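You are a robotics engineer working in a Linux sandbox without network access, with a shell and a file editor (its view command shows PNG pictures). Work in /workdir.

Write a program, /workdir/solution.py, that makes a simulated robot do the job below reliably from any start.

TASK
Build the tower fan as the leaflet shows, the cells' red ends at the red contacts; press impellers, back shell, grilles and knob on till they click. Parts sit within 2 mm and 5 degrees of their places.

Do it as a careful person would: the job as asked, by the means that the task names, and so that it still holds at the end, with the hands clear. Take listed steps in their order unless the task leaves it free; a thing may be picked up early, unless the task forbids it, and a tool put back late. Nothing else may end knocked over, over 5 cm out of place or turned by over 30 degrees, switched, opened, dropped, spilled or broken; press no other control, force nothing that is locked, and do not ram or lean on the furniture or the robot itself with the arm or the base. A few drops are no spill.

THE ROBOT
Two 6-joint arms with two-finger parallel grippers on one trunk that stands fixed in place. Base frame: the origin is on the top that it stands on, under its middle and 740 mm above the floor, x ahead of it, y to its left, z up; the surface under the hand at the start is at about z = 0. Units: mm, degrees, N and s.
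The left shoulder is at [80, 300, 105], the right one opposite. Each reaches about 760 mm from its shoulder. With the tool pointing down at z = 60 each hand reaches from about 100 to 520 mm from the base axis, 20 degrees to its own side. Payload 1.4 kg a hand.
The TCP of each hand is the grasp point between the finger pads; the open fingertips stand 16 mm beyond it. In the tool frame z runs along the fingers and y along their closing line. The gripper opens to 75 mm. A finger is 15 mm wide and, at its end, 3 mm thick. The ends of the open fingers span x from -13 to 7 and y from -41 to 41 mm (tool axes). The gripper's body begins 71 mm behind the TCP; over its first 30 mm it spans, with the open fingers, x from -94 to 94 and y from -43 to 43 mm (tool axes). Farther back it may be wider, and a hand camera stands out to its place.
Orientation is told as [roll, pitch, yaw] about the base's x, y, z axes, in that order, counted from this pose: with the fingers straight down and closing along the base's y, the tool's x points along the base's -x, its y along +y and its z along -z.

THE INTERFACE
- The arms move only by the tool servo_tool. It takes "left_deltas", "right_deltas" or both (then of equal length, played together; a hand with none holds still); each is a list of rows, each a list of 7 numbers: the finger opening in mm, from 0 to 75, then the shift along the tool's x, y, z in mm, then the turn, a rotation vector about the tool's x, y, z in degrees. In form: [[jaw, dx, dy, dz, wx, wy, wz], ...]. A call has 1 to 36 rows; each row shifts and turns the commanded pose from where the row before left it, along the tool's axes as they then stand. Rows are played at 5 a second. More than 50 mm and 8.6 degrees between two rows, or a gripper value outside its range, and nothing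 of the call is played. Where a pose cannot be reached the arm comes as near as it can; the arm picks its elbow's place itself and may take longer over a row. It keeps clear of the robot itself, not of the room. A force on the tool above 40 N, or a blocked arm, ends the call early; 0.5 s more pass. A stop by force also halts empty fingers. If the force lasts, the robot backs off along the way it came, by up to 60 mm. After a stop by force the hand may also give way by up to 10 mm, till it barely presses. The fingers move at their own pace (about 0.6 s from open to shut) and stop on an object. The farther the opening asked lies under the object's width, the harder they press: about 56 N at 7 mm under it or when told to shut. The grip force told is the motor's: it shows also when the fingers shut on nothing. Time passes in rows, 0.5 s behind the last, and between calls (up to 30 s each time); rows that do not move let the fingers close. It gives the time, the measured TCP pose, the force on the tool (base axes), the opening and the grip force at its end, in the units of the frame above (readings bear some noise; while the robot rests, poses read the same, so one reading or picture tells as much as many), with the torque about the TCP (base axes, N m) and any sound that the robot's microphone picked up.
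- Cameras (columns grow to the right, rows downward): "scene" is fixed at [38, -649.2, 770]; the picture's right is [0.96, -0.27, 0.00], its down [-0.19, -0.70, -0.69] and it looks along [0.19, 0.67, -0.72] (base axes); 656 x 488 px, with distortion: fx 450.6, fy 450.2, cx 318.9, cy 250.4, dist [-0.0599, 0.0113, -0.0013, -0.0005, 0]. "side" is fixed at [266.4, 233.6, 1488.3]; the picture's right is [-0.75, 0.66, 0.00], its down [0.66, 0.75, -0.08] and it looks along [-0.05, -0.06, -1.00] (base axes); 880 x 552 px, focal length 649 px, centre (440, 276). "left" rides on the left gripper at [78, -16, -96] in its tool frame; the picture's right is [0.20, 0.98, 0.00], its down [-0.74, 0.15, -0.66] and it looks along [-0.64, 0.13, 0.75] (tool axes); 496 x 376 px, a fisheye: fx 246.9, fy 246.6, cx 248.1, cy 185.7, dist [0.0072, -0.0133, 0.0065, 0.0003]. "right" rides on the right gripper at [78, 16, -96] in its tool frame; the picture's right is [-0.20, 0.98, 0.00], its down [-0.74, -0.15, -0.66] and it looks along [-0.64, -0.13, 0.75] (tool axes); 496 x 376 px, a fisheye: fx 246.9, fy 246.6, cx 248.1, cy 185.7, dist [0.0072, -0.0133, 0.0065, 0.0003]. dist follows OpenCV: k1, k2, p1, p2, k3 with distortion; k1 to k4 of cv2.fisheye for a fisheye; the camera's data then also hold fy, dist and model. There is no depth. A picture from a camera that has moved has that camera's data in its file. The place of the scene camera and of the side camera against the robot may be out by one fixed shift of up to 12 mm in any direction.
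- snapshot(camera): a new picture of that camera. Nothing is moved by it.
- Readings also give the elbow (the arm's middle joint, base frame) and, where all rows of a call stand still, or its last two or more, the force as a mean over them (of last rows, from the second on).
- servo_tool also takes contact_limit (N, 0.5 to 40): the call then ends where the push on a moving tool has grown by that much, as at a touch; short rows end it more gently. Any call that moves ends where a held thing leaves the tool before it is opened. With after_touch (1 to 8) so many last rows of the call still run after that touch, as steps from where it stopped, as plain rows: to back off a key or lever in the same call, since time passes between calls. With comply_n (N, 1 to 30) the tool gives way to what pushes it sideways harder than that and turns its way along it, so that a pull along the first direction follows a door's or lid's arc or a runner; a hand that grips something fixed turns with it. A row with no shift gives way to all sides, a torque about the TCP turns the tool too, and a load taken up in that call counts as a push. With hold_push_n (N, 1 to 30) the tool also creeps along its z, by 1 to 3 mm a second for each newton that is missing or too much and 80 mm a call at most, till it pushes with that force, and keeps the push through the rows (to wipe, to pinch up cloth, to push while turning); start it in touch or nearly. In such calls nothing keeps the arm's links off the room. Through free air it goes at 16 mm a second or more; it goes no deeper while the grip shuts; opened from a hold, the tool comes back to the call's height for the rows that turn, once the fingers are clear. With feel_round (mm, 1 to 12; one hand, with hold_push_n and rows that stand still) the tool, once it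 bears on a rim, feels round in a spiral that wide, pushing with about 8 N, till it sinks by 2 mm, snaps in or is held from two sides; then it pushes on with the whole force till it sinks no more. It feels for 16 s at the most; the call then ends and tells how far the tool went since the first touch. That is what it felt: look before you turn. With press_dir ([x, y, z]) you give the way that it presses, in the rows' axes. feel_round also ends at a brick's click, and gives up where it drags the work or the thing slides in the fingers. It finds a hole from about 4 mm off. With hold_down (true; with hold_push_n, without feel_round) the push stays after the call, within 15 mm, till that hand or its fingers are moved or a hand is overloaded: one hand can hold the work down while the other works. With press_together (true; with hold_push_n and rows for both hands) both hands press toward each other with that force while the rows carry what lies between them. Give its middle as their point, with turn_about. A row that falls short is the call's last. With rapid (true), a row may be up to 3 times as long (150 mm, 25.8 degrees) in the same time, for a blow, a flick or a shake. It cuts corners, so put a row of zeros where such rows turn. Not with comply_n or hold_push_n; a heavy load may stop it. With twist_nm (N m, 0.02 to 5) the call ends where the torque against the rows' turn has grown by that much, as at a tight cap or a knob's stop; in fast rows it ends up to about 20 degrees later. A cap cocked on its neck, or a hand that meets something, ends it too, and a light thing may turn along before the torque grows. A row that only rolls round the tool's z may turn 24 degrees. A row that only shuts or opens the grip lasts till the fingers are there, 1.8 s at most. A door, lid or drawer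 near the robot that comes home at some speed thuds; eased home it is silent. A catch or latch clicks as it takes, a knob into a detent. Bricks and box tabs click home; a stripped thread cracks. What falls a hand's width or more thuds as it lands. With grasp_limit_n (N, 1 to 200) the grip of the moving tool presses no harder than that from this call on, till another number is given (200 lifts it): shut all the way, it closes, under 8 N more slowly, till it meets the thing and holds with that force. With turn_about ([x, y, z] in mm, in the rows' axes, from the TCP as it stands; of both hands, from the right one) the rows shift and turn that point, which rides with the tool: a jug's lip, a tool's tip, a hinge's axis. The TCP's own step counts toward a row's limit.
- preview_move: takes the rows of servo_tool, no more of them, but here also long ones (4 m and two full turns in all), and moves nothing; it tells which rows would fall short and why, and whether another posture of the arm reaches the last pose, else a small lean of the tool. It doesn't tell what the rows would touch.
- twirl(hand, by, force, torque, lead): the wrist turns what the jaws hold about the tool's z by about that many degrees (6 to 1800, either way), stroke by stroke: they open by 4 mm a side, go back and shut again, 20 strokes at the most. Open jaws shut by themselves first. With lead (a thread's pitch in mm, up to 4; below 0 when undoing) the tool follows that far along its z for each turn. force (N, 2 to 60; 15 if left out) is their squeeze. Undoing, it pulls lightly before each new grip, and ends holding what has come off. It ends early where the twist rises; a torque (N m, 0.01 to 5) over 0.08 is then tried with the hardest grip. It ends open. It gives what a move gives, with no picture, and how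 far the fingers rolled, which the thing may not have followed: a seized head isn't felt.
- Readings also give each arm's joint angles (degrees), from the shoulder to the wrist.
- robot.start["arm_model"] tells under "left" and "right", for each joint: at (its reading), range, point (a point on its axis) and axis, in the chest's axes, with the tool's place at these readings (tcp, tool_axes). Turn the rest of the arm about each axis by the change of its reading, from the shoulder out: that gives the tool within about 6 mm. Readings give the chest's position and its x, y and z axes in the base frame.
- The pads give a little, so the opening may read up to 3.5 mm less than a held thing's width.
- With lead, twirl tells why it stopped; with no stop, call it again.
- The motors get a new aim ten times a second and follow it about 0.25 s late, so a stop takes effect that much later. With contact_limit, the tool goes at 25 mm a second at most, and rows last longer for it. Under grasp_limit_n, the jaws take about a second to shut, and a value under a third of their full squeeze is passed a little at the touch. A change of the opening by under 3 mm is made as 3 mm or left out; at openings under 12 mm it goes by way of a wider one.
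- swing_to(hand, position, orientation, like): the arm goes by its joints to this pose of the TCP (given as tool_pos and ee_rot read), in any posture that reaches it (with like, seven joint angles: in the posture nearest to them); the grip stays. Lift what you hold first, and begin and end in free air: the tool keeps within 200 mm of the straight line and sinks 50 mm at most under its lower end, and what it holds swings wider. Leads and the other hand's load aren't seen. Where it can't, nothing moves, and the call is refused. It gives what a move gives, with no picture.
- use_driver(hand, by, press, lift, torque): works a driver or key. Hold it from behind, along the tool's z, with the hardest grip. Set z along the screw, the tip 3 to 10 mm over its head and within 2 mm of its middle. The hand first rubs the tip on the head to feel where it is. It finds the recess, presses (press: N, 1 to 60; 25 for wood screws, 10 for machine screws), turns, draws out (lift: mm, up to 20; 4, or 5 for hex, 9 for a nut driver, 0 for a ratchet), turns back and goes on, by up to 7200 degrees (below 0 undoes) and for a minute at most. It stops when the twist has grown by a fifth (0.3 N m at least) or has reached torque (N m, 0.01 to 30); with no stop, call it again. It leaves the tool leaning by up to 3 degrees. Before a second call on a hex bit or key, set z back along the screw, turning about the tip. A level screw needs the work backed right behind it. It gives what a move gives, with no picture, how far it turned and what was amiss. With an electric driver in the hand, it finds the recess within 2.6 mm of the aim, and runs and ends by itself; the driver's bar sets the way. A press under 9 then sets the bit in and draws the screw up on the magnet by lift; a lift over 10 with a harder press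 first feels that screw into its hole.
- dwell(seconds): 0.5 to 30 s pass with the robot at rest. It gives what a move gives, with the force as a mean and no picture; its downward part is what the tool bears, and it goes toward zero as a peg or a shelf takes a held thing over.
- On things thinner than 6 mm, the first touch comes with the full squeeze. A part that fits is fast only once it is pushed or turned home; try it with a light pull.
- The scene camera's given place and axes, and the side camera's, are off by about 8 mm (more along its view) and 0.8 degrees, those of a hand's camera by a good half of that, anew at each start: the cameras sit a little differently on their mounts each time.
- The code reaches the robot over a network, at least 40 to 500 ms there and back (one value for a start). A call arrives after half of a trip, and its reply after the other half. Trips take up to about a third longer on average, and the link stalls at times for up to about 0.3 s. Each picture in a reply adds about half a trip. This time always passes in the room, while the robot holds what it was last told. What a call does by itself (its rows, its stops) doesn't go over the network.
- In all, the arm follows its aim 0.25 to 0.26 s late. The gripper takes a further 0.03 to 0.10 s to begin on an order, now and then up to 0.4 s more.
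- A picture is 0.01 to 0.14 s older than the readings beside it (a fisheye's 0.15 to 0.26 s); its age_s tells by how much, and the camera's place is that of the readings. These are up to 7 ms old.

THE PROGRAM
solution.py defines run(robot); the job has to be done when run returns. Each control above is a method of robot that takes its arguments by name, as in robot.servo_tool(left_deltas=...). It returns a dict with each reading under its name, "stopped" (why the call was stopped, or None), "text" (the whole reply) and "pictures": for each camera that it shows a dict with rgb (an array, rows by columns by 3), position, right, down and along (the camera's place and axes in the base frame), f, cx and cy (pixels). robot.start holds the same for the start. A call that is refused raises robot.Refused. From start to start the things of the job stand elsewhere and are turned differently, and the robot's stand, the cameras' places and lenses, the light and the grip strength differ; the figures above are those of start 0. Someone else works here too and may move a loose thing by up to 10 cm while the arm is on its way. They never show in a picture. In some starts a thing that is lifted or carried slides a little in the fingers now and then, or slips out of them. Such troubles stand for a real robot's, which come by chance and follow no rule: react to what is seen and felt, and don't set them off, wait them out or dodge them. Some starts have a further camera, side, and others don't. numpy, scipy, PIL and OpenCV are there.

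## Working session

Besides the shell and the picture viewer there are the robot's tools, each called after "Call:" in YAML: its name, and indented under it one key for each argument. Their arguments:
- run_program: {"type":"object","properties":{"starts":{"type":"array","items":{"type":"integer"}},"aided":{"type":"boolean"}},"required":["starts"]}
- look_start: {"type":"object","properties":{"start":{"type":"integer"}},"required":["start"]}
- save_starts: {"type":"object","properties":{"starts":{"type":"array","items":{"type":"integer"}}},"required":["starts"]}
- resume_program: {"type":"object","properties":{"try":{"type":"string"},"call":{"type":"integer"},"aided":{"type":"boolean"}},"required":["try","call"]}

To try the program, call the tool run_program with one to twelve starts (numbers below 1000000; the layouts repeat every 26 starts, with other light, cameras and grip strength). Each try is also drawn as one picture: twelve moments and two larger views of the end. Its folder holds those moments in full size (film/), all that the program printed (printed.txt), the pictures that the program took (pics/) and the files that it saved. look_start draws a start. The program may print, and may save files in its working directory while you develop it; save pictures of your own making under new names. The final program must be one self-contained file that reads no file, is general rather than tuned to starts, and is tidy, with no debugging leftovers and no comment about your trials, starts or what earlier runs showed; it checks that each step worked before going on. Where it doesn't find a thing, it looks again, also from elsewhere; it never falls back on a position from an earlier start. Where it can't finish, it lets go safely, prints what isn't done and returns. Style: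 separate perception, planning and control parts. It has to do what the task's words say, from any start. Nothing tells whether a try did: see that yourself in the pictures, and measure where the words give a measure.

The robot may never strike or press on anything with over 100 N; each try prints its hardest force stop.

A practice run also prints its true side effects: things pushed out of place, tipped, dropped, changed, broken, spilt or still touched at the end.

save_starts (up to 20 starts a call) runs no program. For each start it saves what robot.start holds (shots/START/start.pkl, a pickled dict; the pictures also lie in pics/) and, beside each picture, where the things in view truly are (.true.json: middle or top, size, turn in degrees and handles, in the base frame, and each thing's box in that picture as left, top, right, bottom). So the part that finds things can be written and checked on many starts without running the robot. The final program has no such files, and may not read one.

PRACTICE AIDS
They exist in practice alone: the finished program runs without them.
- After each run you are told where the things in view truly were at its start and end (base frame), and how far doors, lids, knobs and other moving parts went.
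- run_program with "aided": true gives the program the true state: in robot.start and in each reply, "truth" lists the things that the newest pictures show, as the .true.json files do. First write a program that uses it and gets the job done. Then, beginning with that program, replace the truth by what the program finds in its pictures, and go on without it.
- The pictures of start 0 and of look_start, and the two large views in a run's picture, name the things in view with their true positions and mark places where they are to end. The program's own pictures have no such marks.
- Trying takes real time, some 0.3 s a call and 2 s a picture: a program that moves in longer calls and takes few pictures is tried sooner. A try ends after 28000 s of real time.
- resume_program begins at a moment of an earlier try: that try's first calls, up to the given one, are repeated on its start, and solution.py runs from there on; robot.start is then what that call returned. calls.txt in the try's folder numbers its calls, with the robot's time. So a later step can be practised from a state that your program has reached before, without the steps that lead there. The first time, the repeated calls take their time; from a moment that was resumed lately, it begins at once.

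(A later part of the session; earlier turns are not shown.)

```bash
cd /workdir && cat src/h_world.py src/k_plan.py
```

```text
# ===================================================== perception: the model of the room

MAP_CELL = 8.0
MAP = np.stack(np.broadcast_arrays(np.arange(-300, 900, MAP_CELL)[:, None], np.arange(-960, 960, MAP_CELL), 0.0), -1)
FIXTURES = [(0, 0, 52, 75), (0, 0, 30, 900)]            # the mast's foot and pole, as upright cylinders
FIXTURES += [(ARM_BASE[0], side * ARM_BASE[1], 48, 150) for side in SIDES.values()]


@dataclass(eq=False)
class Part:
    """A part, with its pose on the table or, once it is built in, in the front shell's frame."""
    kind: Kind
    pose: np.ndarray
    merit: float = 1.0
    barred: list = field(default_factory=list)          # grasps that did not work where it lies


def bodies_at(cylinders, frame):
    """Upright cylinders (x, y, radius, top) moved to a level frame."""
    return [(*apply(frame, (x, y, 0))[:2], radius, top + frame[2, 3]) for x, y, radius, top in cylinders]


def overlap(first, second):
    a, b = (np.array(bodies_at(part.kind.bodies, part.pose)) for part in (first, second))
    return (a[:, None, 2] + b[:, 2] - norm(a[:, None, :2] - b[:, :2])).max()


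def map_index(points):
    at = np.clip(np.rint((np.asarray(points)[..., :2] - MAP[0, 0, :2]) / MAP_CELL), 0, np.array(MAP.shape[:2]) - 1)
    return at[..., 0].astype(int), at[..., 1].astype(int)


def distance_from(mask):
    return MAP_CELL * cv2.distanceTransform((~mask).astype(np.uint8), cv2.DIST_L2, 5)


def in_view(picture, camera, places):
    """How well, from 0 to 1, a camera at a pose shows each of the places."""
    points = apply(inv(camera), places)
    return np.clip((370 - norm(points)) / 120, 0, 1) * (picture.lookup(picture.hidden, picture.project(points)) == 0)


class World:
    """What is known of the table and the things on it."""

    def __init__(self):
        self.shell = None
        self.loose, self.built = [], []
        self.views = []
        self.table = np.zeros(MAP.shape[:2], bool)
        self.headroom = np.full(MAP.shape[:2], 999.0)
        self.doubt = (abs(MAP - (320, 0, 0)) < (340, 760, 1)).all(2) * 1.0   # where a part may lie unseen

    def draw_map(self):
        """Maps the bare table, and the distance to the tall pale things: the leaflet and the walls."""
        table, pale = np.zeros((2, *MAP.shape[:2]))
        for view in self.views:
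            weight = np.minimum(1, 300 / norm(MAP - view.camera[:3, 3])) ** 3
            table += weight * from_above(view, 'table', MAP)[0]
            pale += weight * from_above(view, 'pale', MAP)[0]
        self.table = table > 0.5 * pale + 0.05
        square = np.ones((11, 11), np.uint8)
        tall = cv2.morphologyEx(((pale > 0.03) & ~self.table).astype(np.uint8), cv2.MORPH_CLOSE, square[:5, :5])
        tall = cv2.morphologyEx(tall, cv2.MORPH_OPEN, square) > 0
        self.headroom = distance_from(tall) - distance_from(~tall)

    def take_stock(self, view):
        """Takes in the small parts that a view shows, and forgets those in whose place it shows bare table."""
        for part in list(self.loose):
            spots = apply(part.pose, [(x + radius * 0.6 * math.cos(angle), y + radius * 0.6 * math.sin(angle), top / 2)
                                      for x, y, radius, top in part.kind.bodies for angle in range(6)])
            if from_above(view, 'table', spots)[0].mean() > 0.9 and in_view(view.picture, view.camera, spots).min() > 0.9:
                self.lose(part, part.pose)
        self.doubt *= 1 - 0.8 * in_view(view.picture, view.camera, MAP)
        for found in detect(view, KIT):
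            self.note(*found)
        self.weed_out()

    def lose(self, part, frame):
        """Takes in that a part is somewhere round a frame, or farther off."""
        self.loose = [other for other in self.loose if other is not part]
        self.doubt += 0.1 * (self.doubt > 0) + 3 * (norm(MAP - frame[:3, 3]) < 140)

    def note(self, kind, seen, merit):
        """Takes in that a part was seen at a pose, and gives the part."""
        for part in self.loose:
            if part.kind is kind and norm((part.pose - seen)[:2, 3]) < 17:
                if merit > part.merit / 2:
                    part.pose = levelled(seen, lying_height(kind, seen))
                part.merit += merit
                return part
        self.loose.append(Part(kind, levelled(seen, lying_height(kind, seen)), merit))
        return self.loose[-1]

    def weed_out(self):
        """Forgets parts that lie where another one, a shell or a tall thing is."""
        kept = [Part(BACK, self.shell)]
        for part in sorted(self.loose, key=lambda part: -part.merit * (0.3 if part.kind is KNOB else 1)):
            if self.headroom[map_index(part.pose[:3, 3])] > 0 and all(overlap(part, other) < 12 for other in kept):
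                kept.append(part)
        self.loose = kept[1:]

    def of_kind(self, kind):
        return [part for part in self.loose if part.kind is kind]

    def obstacles(self, without=None):
        """All low things and the robot's fixed parts, as upright cylinders."""
        rows = FIXTURES + bodies_at(in_line(SHELL_END + 3, 32, 0), self.shell)
        for part in self.built:
            rows += bodies_at(part.kind.bodies, self.shell @ part.pose)
        for part in self.loose:
            rows += bodies_at(part.kind.bodies, part.pose) if part is not without else []
        return np.array(rows)


def lying_height(kind, seen):
    return CRADLE_HEIGHT if kind is CELL and seen[2, 3] > CRADLE_HEIGHT / 2 else 0.0


def sight_part(view, part, doubt):
    """A fit of a loose part near its known pose, or None if it isn't plainly seen there."""
    middle = apply(inv(view.camera), part.pose[:3, 3])
    if part.kind is not BACK and view.picture.lookup(view.picture.hidden, view.picture.project(middle)):
        return None
    fit = sight(view, part.kind, part.pose, doubt, (0, -17, 17) if part.kind is IMPELLER else (0,))
    return fit if fit.support > 0.72 and fit.shown > (0.25 if part.kind is BACK else 0.6) else None


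def locate(view, part, doubt):
    """The level pose of a loose part as a close view shows it, or None."""
    eye, fits = view.camera[:3, 3], []
    for z in (0, CRADLE_HEIGHT) if part.kind is CELL else (0,):
        fit = sight_part(view, Part(part.kind, levelled(part.pose, z)), doubt)
        if fit:
            seen = view.camera @ fit.seen_at
            there = flat(*eye + (seen[:3, 3] - eye) * (z - eye[2]) / (seen[2, 3] - eye[2]), yaw_of(seen))
            fits.append(fit_outline(view.picture, part.kind.outline, inv(view.camera) @ there, (3, 3, 1, 0.4, 0.4, 3),
                                    (4, 3, 2, 2)))
    if not fits:
        return None
    seen = view.camera @ max(fits, key=lambda fit: fit.matched).seen_at
    return levelled(seen, seen[2, 3])


def calibrate_on_parts(world, rigs, sightings):
    """Refines the rigs, the shell's pose and the parts' poses together; sightings are those of the shell."""
    marks = [part for part in world.loose if part.kind is not CELL]
    sightings = sightings + [(view, part, fit) for view in world.views for part in marks
                             if norm(part.pose[:3, 3] - view.camera[:3, 3]) < 340
                             for fit in [sight_part(view, part, 8)] if fit]
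    places = {'shell': world.shell, **{part: part.pose for part in marks}}
    calibrate(rigs, places, sightings, 5)
    world.shell = places['shell']
    for part in marks:
        part.pose = places[part]


def assembly_outline(built):
    """The outline function of the front shell with the parts that are built into it."""
    def free_of(kind):
        return [x for x in WELLS if not any(p.kind is kind and abs(p.pose[0, 3] - x) < 20 for p in built)]

    def own(part, outline_of, eye, spacing):
        return placed(part.pose, outline_of(apply(inv(part.pose), eye), spacing))

    def outline(eye, spacing):
        back = [part for part in built if part.kind is BACK]
        if back:
            shown = [part for part in built if part.kind is GRILLE]
            rows = [own(back[0], functools.partial(back_outline, collars=free_of(GRILLE)), eye, spacing)]
        else:
            shown = [part for part in built if part.kind in (DUCT, BOARD)
                     or part.kind is MOTOR and any(abs(part.pose[0, 3] - x) < 20 for x in free_of(DUCT))]
            rows = [front_outline(eye, spacing, free_of(MOTOR))]
        rows = np.vstack(rows + [own(part, part.kind.outline, eye, spacing) for part in shown])
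        rows = rows[rows[:, 2] > -4]
        for part in built:
            if not back or part.kind is GRILLE:
                for x, y, radius, top in part.kind.bodies:
                    rows = in_sight(rows, eye, [(-1, radius - 0.3, 0.5, top - 0.8)], part.pose @ flat(x, y))
        return rows

    return outline


def hiding(picture, kind, seen_at):
    """What the hand and a held part cover in a picture."""
    hidden = picture.hidden.copy()
    rims = [ring(radius, z, 4, ANY, x, y)[:, :3] for x, y, radius, top in kind.bodies for z in (0, top)]
    for piece in np.array_split(np.arange(len(rims)), 1 + 4 * (kind is BACK)):
        picture.cover(hidden, apply(seen_at, np.vstack(rims[max(0, piece[0] - 2):piece[-1] + 1])), 3)
    return hidden


# ============================================================== planning: motions

def between(start, end, step=5.0):
    count = max(1, math.ceil(abs(end - start).max() / step))
    return [start + (end - start) * part / count for part in range(1, count + 1)]


def raised(tool, height):
    return pose((0, 0, height)) @ tool


def foot_of(rig):
    return ARM_BASE[:2] * (1, rig.side)


def leaning(rig, tool, lean):
    """The pose with the fingers leaning away from the arm's base."""
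    away = tool[:2, 3] - foot_of(rig)
    out = tool.copy()
    out[:3, :3] = rot(np.array([away[1], -away[0], 0]) / norm(away) * lean) @ tool[:3, :3]
    return out


def reach(rig, tool, margin=3.0):
    """Link angles for a pose of the tool, or None if they come too near the joints' ends."""
    angles = rig.solve(tool)
    return angles if angles is not None and joint_margin(angles - rig.offset) >= margin else None


def stance(rig, tool, margin=3.0):
    """Link angles that bring the TCP to its place, with the tool leaning outward no more than it must."""
    for lean in range(0, 66, 2):
        angles = reach(rig, leaning(rig, tool, lean), margin)
        if angles is not None:
            return angles
    return None


def straight(rig, start, end, step):
    """Link angles along a straight way between two poses of the tool."""
    twist = twist_of(inv(start) @ end)
    count = max(1, math.ceil(norm(twist[:3]) / step))
    path = [stance(rig, moved(start, twist * part / count), 1.5) for part in range(1, count + 1)]
    if any(angles is None for angles in path):
        raise Trouble('a straight move is out of reach')
    return path


def lifted(rig, angles, height):
    """The angles with the shoulder turned back till the TCP is at least so high."""
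    angles = angles.copy()
    for _ in range(3):
        tool = rig.tool(angles)
        if tool[2, 3] > height - 1:
            break
        angles[1] -= (height - tool[2, 3]) / max(norm(tool[:2, 3] - foot_of(rig)) - SHOULDER, 150) / RAD
    return angles


def finger_points(jaw):
    """Points on the fingers' surfaces, in the tool's frame."""
    front = np.array([[5, 2, 17], [7, 4.3, 0], [7, 6.5, -14], [7, 15, -35], [7, 23, -55]])
    back = np.array([[-8, 1, 16], [-20, 1, 0], [-32, 1, -14], [-49, 2, -35], [-66, 2, -55]])
    corners = np.vstack([front, back, (front + back) / 2, front * (1, 0, 1)])
    return np.vstack([finger(corners, jaw, side) for side in (-1, 1)])


@functools.lru_cache(64)
def hand_points(side, jaw):
    """Points on the whole hand: fingers, plate, camera and wrist."""
    plate = [(x, y, -71) for x in (-94, -45, 8) for y in (-44, 0, 44)]
    camera = [(78 + x, y - 16 * side, -78) for x, y in ((22, -20), (22, 20), (-20, -22), (-20, 22))]
    wrist = [(x - 44, y, -190) for x, y in ((-45, 0), (45, 0), (0, -45), (0, 45))]
    return np.vstack([finger_points(jaw), plate, camera, wrist])


def load_points(kind, held):
    """Points round the underside of a held part, in the tool's frame."""
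    return apply(held, np.vstack([ring(radius, 0, 1.05 * radius, ANY, x, y)[:, :3] for x, y, radius, _ in kind.bodies]))


LEAFLET_SLOPE = 0.45                                    # the leaflet leans away from the robot by more than this


def clearance(world, obstacles, points):
    """How far the nearest of the points stays from anything; below 0 if it is inside."""
    points = points.reshape(-1, 3)
    aside = norm(points[:, None, :2] - obstacles[:, :2]) - obstacles[:, 2]
    to_tall = world.headroom[map_index(points - np.outer(points[:, 2], (LEAFLET_SLOPE, 0, 0)))]
    return min(np.maximum(aside, points[:, 2:] - obstacles[:, 3]).min(), to_tall.min() - 8)


FOLDED = np.array([-12.0, 112, 80])                     # shoulder, elbow and wrist with the hand drawn in
TRAVEL_HEIGHT = 58.0                                    # over the tallest loose part


def route(world, rig, start, goal, points):
    """A path of link angles from start to goal that keeps the points, in the tool's frame, clear of things."""
    obstacles = world.obstacles()

    def room(path):
        return min(clearance(world, obstacles, apply(rig.tool(angles), points)) for angles in path)

    def drawn_in(angles, share):
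        return np.concatenate([angles[:1], angles[1:4] + share * (FOLDED - angles[1:4]), angles[4:]])

    enough, best = min(16, room([start]) - 1, room([goal]) - 1), (-np.inf, None)
    for share, extra in itertools.product((0, 0.4, 0.8), (0, 25, 50, 80)):
        height = TRAVEL_HEIGHT + points[:, 2].max() + extra
        corners = [lifted(rig, drawn_in(angles, share), height) for angles in (start, goal)]
        path = [lifted(rig, angles, height) for angles in between(*corners, 6)]
        path = between(start, corners[0]) + path + between(corners[1], goal, 4)
        best = max(best, (room(path), path), key=lambda found: found[0])
        if best[0] >= enough:
            break
    return best[1]


def parking(world, rig):
    """Link angles with the arm folded, and swung outward as far as there is room."""
    for swing in range(-50, 1, 10):
        angles = np.array([swing, *FOLDED, 90, 0]) + rig.offset
        if world.headroom[map_index(apply(rig.tool(angles), hand_points(rig.side, 75)))].min() > 35:
            break
    return angles


def shell_views(world, rig):
    """Link angles for a few close views of the front shell, from different sides."""
    along = np.clip(apply(inv(world.shell), (*foot_of(rig), 0))[0], -100, 100)
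    for spin, shift, height in ((70, 60, 115), (20, 0, 100), (-40, 60, 105), (-85, 0, 100)):
        away = apply(world.shell, (along + shift * rig.side, 0, 0))[:2] - foot_of(rig)
        place = foot_of(rig) + away * min(1, 440 / norm(away))
        yield stance(rig, flat(*place, height, bearing(away) + spin * rig.side) @ DOWN)


def best_view(world, rigs):
    """The rig and link angles for the view that shows most of what is in doubt."""
    places, doubt = MAP[::2, ::2], (world.doubt * (world.headroom > 0))[::2, ::2]
    obstacles, best = world.obstacles(), (-1, None, None)
    for rig in rigs:
        picture = next(view.picture for view in reversed(world.views) if view.rig is rig)
        for heading, away, spin in itertools.product(range(-80, 81, 20), (200, 300, 400, 500), (-100, -50, 0, 50, 100)):
            angles = stance(rig, flat(*foot_of(rig), 125, heading) @ flat(away, 0, 0, spin) @ DOWN, 6)
            if angles is not None and clearance(world, obstacles, apply(rig.tool(angles), hand_points(rig.side, 0))) > 25:
                gain = (doubt * in_view(picture, rig.tool(angles) @ rig.mount, places)).sum()
                best = max(best, (gain, rig, angles), key=lambda found: found[0])
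    return best[1:]
```

```bash
cd /workdir && cat src/l_grasp.py src/m_arm.py
```

```text
# ======================================================= planning: grasps and seats

@dataclass(frozen=True)
class Handling:
    """How a kind of part is held and built in."""
    height: float                                       # of the fingertips over the part's underside
    width: float                                        # that the gripper reads when it holds the part
    across: tuple                                       # the hand's yaws against the part; none if any will do
    seat: float                                         # height of its underside in the front shell's frame
    clear: float                                        # this far over its seat it is clear of everything
    entry: float                                        # and this far over it a close fit begins
    slack: float                                        # how far off it may be aimed there
    clicks: bool


HANDLING = {
    MOTOR: Handling(20, 48.7, (), -15.1, 19.5, 15.1, 0.8, False),
    IMPELLER: Handling(5, 33.0, (), 16.4, 12, 7, 0.8, True),
    DUCT: Handling(10.5, 47.0, (), 11.3, 24, 5.5, 0.8, False),
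    CELL: Handling(5.8, 16.4, (0, 180), -3.9, 17, 12.5, 0.6, False),
    BOARD: Handling(7.5, 12.8, (0, 90, 180, 270), -2.3, 16, 6.5, 0.5, False),
    BACK: Handling(17, 59.6, (0, 180), 0.8, 54, 13, 0.8, True),
    GRILLE: Handling(4.3, 56.6, (), 40, 15, 3, 0.8, True),
    KNOB: Handling(5, 20.5, (), 40, 14, 9, 0.6, True),
}
SEATS = {MOTOR: [(x, 0) for x in WELLS], IMPELLER: [(x, 0) for x in WELLS], DUCT: [(x, 0) for x in WELLS],
         CELL: [(-73.5, -15.5), (-73.5, 15.5)], BOARD: [(BOARD_X, 0)], BACK: [(0, 0)],
         GRILLE: [(x, 0) for x in WELLS], KNOB: [(BOARD_X, 0)]}
FINGERTIP = np.array([-1.5, 0, 15.2])
HOVER = 55.0                                            # the hand looks at a part from this far over its grasp
APPROACH = 20.0                                         # and comes straight down to it from this far


@dataclass(frozen=True)
class Grasp:
    """A way for an arm to hold a part."""
    rig: Rig
    yaw: float                                          # of the hand against the part
    lean: float                                         # of the fingers, about their closing line
    roll: float                                         # of the hand round a cell's axis
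    ease: float = 0.0

    @property
    def rolled(self):
        return CELL_AXIS @ flat(0, 0, 0, self.roll) @ inv(CELL_AXIS)

    def tool(self, kind, frame):
        """The tool's pose on a part that lies at a level frame."""
        tips = frame @ self.rolled @ flat(0, 0, HANDLING[kind].height + 4 * math.sin(self.lean * RAD), self.yaw)
        return tips @ DOWN @ pose(turn=(0, -self.lean, 0)) @ pose(-FINGERTIP)

    def placing(self, kind, held, frame):
        """The tool's pose that brings a part to a frame; held is the part's true pose in the tool's frame."""
        turn = yaw_of(inv(frame @ self.rolled) @ self.tool(kind, frame) @ held)
        if HANDLING[kind].across:
            turn = kind.period * round(turn / kind.period)
        return frame @ self.rolled @ flat(0, 0, 0, turn) @ inv(held)

    def opening(self, kind):
        return min(75.0, HANDLING[kind].width + 23 - 0.45 * abs(self.roll))


@dataclass(frozen=True)
class Plan:
    """To take a part and bring it to a frame: its seat or, on the way there, a place on the table."""
    ease: float
    part: Part
    take: Grasp
    put: Grasp
    frame: np.ndarray
    seated: bool


def rated(world, grasp, tool, rise, points, obstacles):
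    """The grasp with its ease, for a tool that comes straight down by rise to a pose; None if it can't."""
    tools, margin = [raised(tool, rise), tool], 12
    for angles in (reach(grasp.rig, tool) for tool in tools):
        if angles is None:
            return None
        margin = min(margin, joint_margin(angles - grasp.rig.offset))
    room = clearance(world, obstacles, np.vstack([apply(tool, points) for tool in tools]))
    ease = min(room, 15, 4 * room) + 0.5 * margin - 0.3 * grasp.lean - 0.4 * abs(grasp.roll) - 0.02 * abs(angles[5])
    return replace(grasp, ease=ease) if room > -12 else None


def all_grasps(rigs, kind, rolls=(0,)):
    yaws = HANDLING[kind].across or range(0, 360, 15)
    return [Grasp(*way) for way in itertools.product(rigs, yaws, (0, 8, 16, 24, 32), rolls)]


def table_grasps(world, rigs, part, frame):
    """The ways to take a part from a frame on the table, or to put it there."""
    kind, obstacles = part.kind, world.obstacles(part)
    rolls = (0, -10, 10, -20, 20) if kind is CELL and frame[2, 3] == 0 else (0,)
    barred = part.barred if frame is part.pose else []
    grasps = [rated(world, grasp, grasp.tool(kind, frame), APPROACH, hand_points(grasp.rig.side, grasp.opening(kind)),
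                    obstacles) for grasp in all_grasps(rigs, kind, rolls)
              if not any(other.rig is grasp.rig and abs(wrap(other.yaw - grasp.yaw)) < 25 for other in barred)]
    return list(filter(None, grasps))


def seat_grasps(world, rigs, kind, seat):
    """The ways to hold a part while it is built in. The fingers have most room at the shell's sides."""
    obstacles, found = world.obstacles(), []
    for grasp in all_grasps(rigs, kind):
        off_line, points = abs(wrap(grasp.yaw, 180)), hand_points(grasp.rig.side, HANDLING[kind].width)
        if off_line <= (30 if kind is GRILLE else 90) and grasp.lean <= 16:
            grasp = rated(world, grasp, grasp.tool(kind, world.shell @ seat), HANDLING[kind].clear + 4,
                          points[points[:, 2] < -50], obstacles)
            found += [replace(grasp, ease=grasp.ease - 0.06 * off_line)] if grasp else []
    return found


def free_seats(world, kind):
    seats = [flat(x, y, HANDLING[kind].seat) for x, y in SEATS[kind]]
    return [seat for seat in seats
            if not any(part.kind is kind and norm((part.pose - seat)[:2, 3]) < 10 for part in world.built)]


def best_of(plans):
    return max(filter(None, plans), key=lambda plan: plan.ease, default=None)


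def pair_up(part, takes, puts, frame, seated):
    """The best plan from a way to take a part and a way to put it that hold it alike, or None."""
    period = part.kind.period if HANDLING[part.kind].across else 15
    return best_of(Plan(take.ease + put.ease, part, take, put, frame, seated) for take in takes for put in puts
                   if take.rig is put.rig and take.lean == put.lean and wrap(take.yaw - put.yaw, period) == 0)


def free_places(world, part):
    """Level frames on the bare table where a part would have room."""
    obstacles, bare = world.obstacles(part), distance_from(~world.table)
    frames = []
    for yaw in range(0, round(part.kind.period), 15) if HANDLING[part.kind].across else [0]:
        spots = MAP[::2, ::2][(bare[::2, ::2] > 24) & (abs(MAP[::2, ::2] - (300, 0, 0)) < (185, 480, 1)).all(2)]
        bodies = np.array(bodies_at(part.kind.bodies, flat(0, 0, 0, yaw)))
        middles = spots[:, None, :2] + bodies[:, :2]
        gaps = (norm(middles[:, :, None] - obstacles[:, :2]) - obstacles[:, 2]).min(2) - bodies[:, 2]
        edges = bare[map_index(middles)] - bodies[:, 2]
        rooms = np.minimum(gaps.min(1), edges.min(1) + 12)
        frames += [(min(room, 35), flat(*spot, yaw)) for spot, room in zip(spots, rooms) if room > 16]
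    return frames


def plan_detour(world, rigs, part, takes, seat, puts):
    """A plan to put a part down at a place from where an arm can build it in, or None."""
    def promise(place):
        room, frame = place
        first, second = (min(norm(frame[:2, 3] - foot_of(rig)) for rig in arms) for arms in (takers, builders))
        return room - 0.25 * max(0, first - 400) - 0.25 * max(0, second - 350) - 0.2 * max(0, 200 - min(first, second))

    takers, builders = ({grasp.rig for grasp in grasps} for grasps in (takes, puts))
    tried, plans = [], []
    for _, frame in sorted(free_places(world, part), key=promise, reverse=True):
        if any(norm(frame[:2, 3] - other[:2, 3]) + abs(wrap(yaw_of(frame) - yaw_of(other))) < 40 for other in tried):
            continue
        tried.append(frame)
        there = table_grasps(world, rigs, part, frame)
        first, second = pair_up(part, takes, there, frame, False), pair_up(part, there, puts, seat, True)
        if first and second:
            plans.append(replace(first, ease=first.ease + second.ease))
        if len(plans) >= 5 or len(tried) >= 150:
            break
    return best_of(plans)


def plan_next(world, rigs, kind):
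    """A plan that brings a loose part of a kind nearer to a free seat, or None.

    The parts are shared out among the seats so that as few as can be need a detour.
    """
    parts, seats = world.of_kind(kind), free_seats(world, kind)
    takes = [table_grasps(world, rigs, part, part.pose) for part in parts]
    puts = [seat_grasps(world, rigs, kind, seat) for seat in seats]
    direct = {(p, s): pair_up(parts[p], takes[p], puts[s], seats[s], True)
              for p in range(len(parts)) for s in range(len(seats))}
    shares = [[direct[p, s] for s, p in enumerate(order) if p < len(parts) and direct[p, s]]
              for order in itertools.permutations(range(max(len(parts), len(seats))), len(seats))]
    share = max(shares, key=lambda plans: sum(20 + plan.ease for plan in plans))
    if share:
        return share[0]
    return best_of(plan_detour(world, rigs, part, ways, seats[0], puts[0])
                   for part, ways in zip(parts, takes) if ways and puts[0])


# ================================================================ control: one arm

FRICTION = np.array([0.35, 0.93, 0.93, 0.68, 0.65, 0.6])    # how far each joint trails its aim
STIFFNESS = np.array([80, 80, 80, 10, 10, 10]) * RAD        # N m for a degree


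class Arm:
    """Moves one arm by its joints, allowing for their offsets, play and friction."""

    def __init__(self, robot, hand):
        self.robot, self.hand, self.side = robot, hand, SIDES[hand]
        self.reply = robot.start
        self.aim = read_tool(robot.start, hand)
        self.q = read_joints(robot.start, hand)
        self.rig = Rig(self.side, self.q)
        self.way, self.bias = np.zeros(6), np.array([0, 0, -0.2, 0, 0, 0])
        self.jaw = 75.0
        self.load = None
        self.clicked = False

    @property
    def angles(self):
        return self.rig.angles(self.q, self.way)

    @property
    def tool(self):
        return self.rig.tool(self.angles)

    @property
    def width(self):
        return self.reply[self.hand + '_grip_width']

    def snapshot(self):
        picture = Picture(self.robot.snapshot(camera=self.hand)['pictures'][self.hand], self.width)
        return View(picture, self.rig, self.q, self.way)

    def look(self):
        view = self.snapshot()
        hide_hand(view.picture, self.rig.mount)
        return view

    def rows_to(self, aims):
        """A row for each aim, which are joint readings, and more rows where one would be too long."""
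        rows, tool, last = [], self.aim, inverse(self.side, self.aim)
        for aim in aims:
            step = twist_of(inv(tool) @ forward(self.side, aim))
            count = 1 + int(max(norm(step[:3]) / 45, norm(step[3:]) / 8))
            for part in range(1, count + 1):
                before, tool = tool, forward(self.side, last + (aim - last) * part / count)
                rows.append([self.jaw] + twist_of(inv(before) @ tool).round(5).tolist())
            last = aim
        return rows

    def send(self, aims, jaw=None):
        self.jaw = self.jaw if jaw is None else float(np.clip(jaw, 0, 75))
        rows = self.rows_to(aims)
        for first in range(0, len(rows), 36):
            self.reply = self.robot.servo_tool(**{self.hand + '_deltas': rows[first:first + 36]})
            self.clicked |= any(sound in str(self.reply.get('heard')) for sound in ('snap', 'click'))
            cause = self.reply['stopped'] or next((key for key in self.reply if 'out of reach' in key), None)
            if cause:
                self.aim_here()
                raise Trouble(f'the {self.hand} arm was stopped: {cause}')
        self.aim = forward(self.side, aims[-1])
        self.take_readings(aims)

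    def aim_here(self):
        """After a stop it isn't known where the arm is aimed; a swing to where it stands settles that."""
        self.aim = read_tool(self.reply, self.hand)
        with contextlib.suppress(self.robot.Refused):
            self.reply = self.robot.swing_to(hand=self.hand, position=list(self.reply[self.hand + '_tool_pos']),
                                             orientation=list(self.reply[self.hand + '_ee_rot']),
                                             like=list(self.reply[self.hand + '_joint angles']))
        self.take_readings([])

    def take_readings(self, aims):
        """Reads the joints, and works out from the aims on the way which way each of them last turned."""
        q, turns, before = read_joints(self.reply, self.hand), [], self.q
        for aim in aims:
            turns.append(np.clip(before, aim - self.bias - FRICTION - 0.3, aim - self.bias + FRICTION + 0.3) - before)
            before = before + turns[-1]
        for turn in turns + [np.where(abs(before - self.q) > 0.3, 0, q - before)]:
            self.way = np.clip(self.way + np.where(abs(turn) > 0.06, turn, 0) / 0.15, -1, 1)
        self.q = q

    def aims_for(self, path):
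        """Aims that lead the links through the angles of a path. Joints that need not turn are left at rest."""
        aims, last, way, lead = [], self.angles, self.way, np.zeros(6)
        for angles in path:
            turns = abs(angles - last) > 0.12
            way = np.where(turns, np.sign(angles - last), way)
            last, lead = np.where(turns, angles, last), np.where(turns, way * FRICTION, lead)
            aims.append(np.where(lead != 0, angles - self.rig.offset + self.rig.play * way + lead, self.q) + self.bias)
        return aims

    def follow(self, path, jaw=None, rest=1, free=True):
        """Moves along a path of link angles. In free air it learns from how far off it ends."""
        start, aims = self.angles, self.aims_for(path)
        self.send(aims + aims[-1:] * rest, jaw)
        if free and rest:
            run = abs(path[-1] - (path[-3] if len(path) > 2 else start)) > 0.5
            self.bias = np.clip(self.bias + 0.15 * run * np.clip(path[-1] - self.angles, -0.5, 0.5), -0.6, 0.6)

    def go_straight(self, tool, step=12, free=True):
        self.follow(straight(self.rig, self.tool, tool, step), free=free)

    def rise(self, height):
        self.go_straight(raised(self.tool, height), 8, False)

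    def relax(self):
        self.send([self.q + self.bias])

    def grip(self, jaw):
        self.relax()
        self.send([inverse(self.side, self.aim)], jaw)

    def lower(self, tool, slack):
        """Comes straight down to a pose, and tries again till its height is right within slack."""
        allowance = 0.0
        for _ in range(7):
            self.go_straight(raised(tool, allowance), 5, False)
            miss = (self.tool - tool)[:3, 3]
            if abs(miss[2]) < slack and norm(miss[:2]) < 3.5:
                return
            allowance = np.clip(allowance - 0.35 * miss[2], -3, 3)
            self.go_straight(raised(tool, 9), 5)
        raise Trouble(f'the {self.hand} hand does not get down to its place')

    def sinking(self):
        """The joints' turns that lower the tool by a millimetre."""
        return np.linalg.solve(jacobian(self.side, self.angles, self.tool[:3, 3]), [0, 0, -1, 0, 0, 0])

    def settle(self, tool):
        """Comes closely to a pose near by. Each joint backs off first, since it can't make a very small step."""
        goal = reach(self.rig, tool, 1.0)
        if goal is None:
            raise Trouble(f'the {self.hand} arm does not reach its place')
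        back = 4 * self.sinking()
        back = np.where(abs(back) > 0.1, np.sign(back), np.where(self.way < 0, -1, 1)) * np.maximum(abs(back), 0.9)
        for _ in range(5):
            miss = twist_of(inv(tool) @ self.tool)
            if norm(miss[:2]) < 2.2 and abs(miss[2]) < 2 and norm(miss[3:]) < 1:
                return
            self.follow([goal - back] * 2 + [goal - back / 2, goal])

    def dipped(self, held, depth):
        """The links' angles when the shoulder alone has lowered a frame that is held in the tool by a depth."""
        slope = jacobian(self.side, self.angles, (self.tool @ held)[:3, 3])[2, 1]
        return self.angles - np.eye(6)[1] * depth / slope

    def miss(self, held, frame, span):
        """By how much a held frame would miss another if the shoulder lowered it: x, y, and the turn at span mm."""
        at = self.rig.tool(self.dipped(held, (self.tool @ held - frame)[2, 3])) @ held
        return np.array([*(frame - at)[:2, 3], wrap(yaw_of(frame) - yaw_of(at)) * RAD * span])

    def trim(self, held, frame, span, slack):
        """Turns the wrist, in several tries, till a held frame would miss another by less than slack."""
        allowance = np.zeros(6)
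        for _ in range(12):
            miss = self.miss(held, frame, span)
            miss[2] *= abs(miss[2]) > 0.7 * slack
            slope = jacobian(self.side, self.angles, (self.tool @ held)[:3, 3])[[0, 1, 5], 3:]
            slope[2] *= RAD * max(span, 1)
            turn = np.linalg.solve(slope, miss)
            turn = np.append(np.zeros(3), turn * (abs(turn) * norm(slope.T) > 0.7 * slack))
            if norm(miss) < slack or not turn.any():
                return
            goal = self.angles + turn
            first, last = self.aims_for([goal - np.sign(turn) * np.where(abs(turn) < 0.5, 0.9, 0.2), goal])
            self.send([first] * 2 + [last + allowance * (turn != 0)] * 2)
            allowance += 0.25 * (turn != 0) * (goal - self.angles)

    def press(self, held, force):
        """Presses a frame that is held in the tool straight down."""
        torques = -force * jacobian(self.side, self.angles, (self.tool @ held)[:3, 3])[2] / RAD / 1000
        lead = np.sign(self.sinking()) * (abs(self.sinking()) > 0.02) * FRICTION / 2
        self.send([self.q + self.bias + lead + torques / STIFFNESS] * 3)
```

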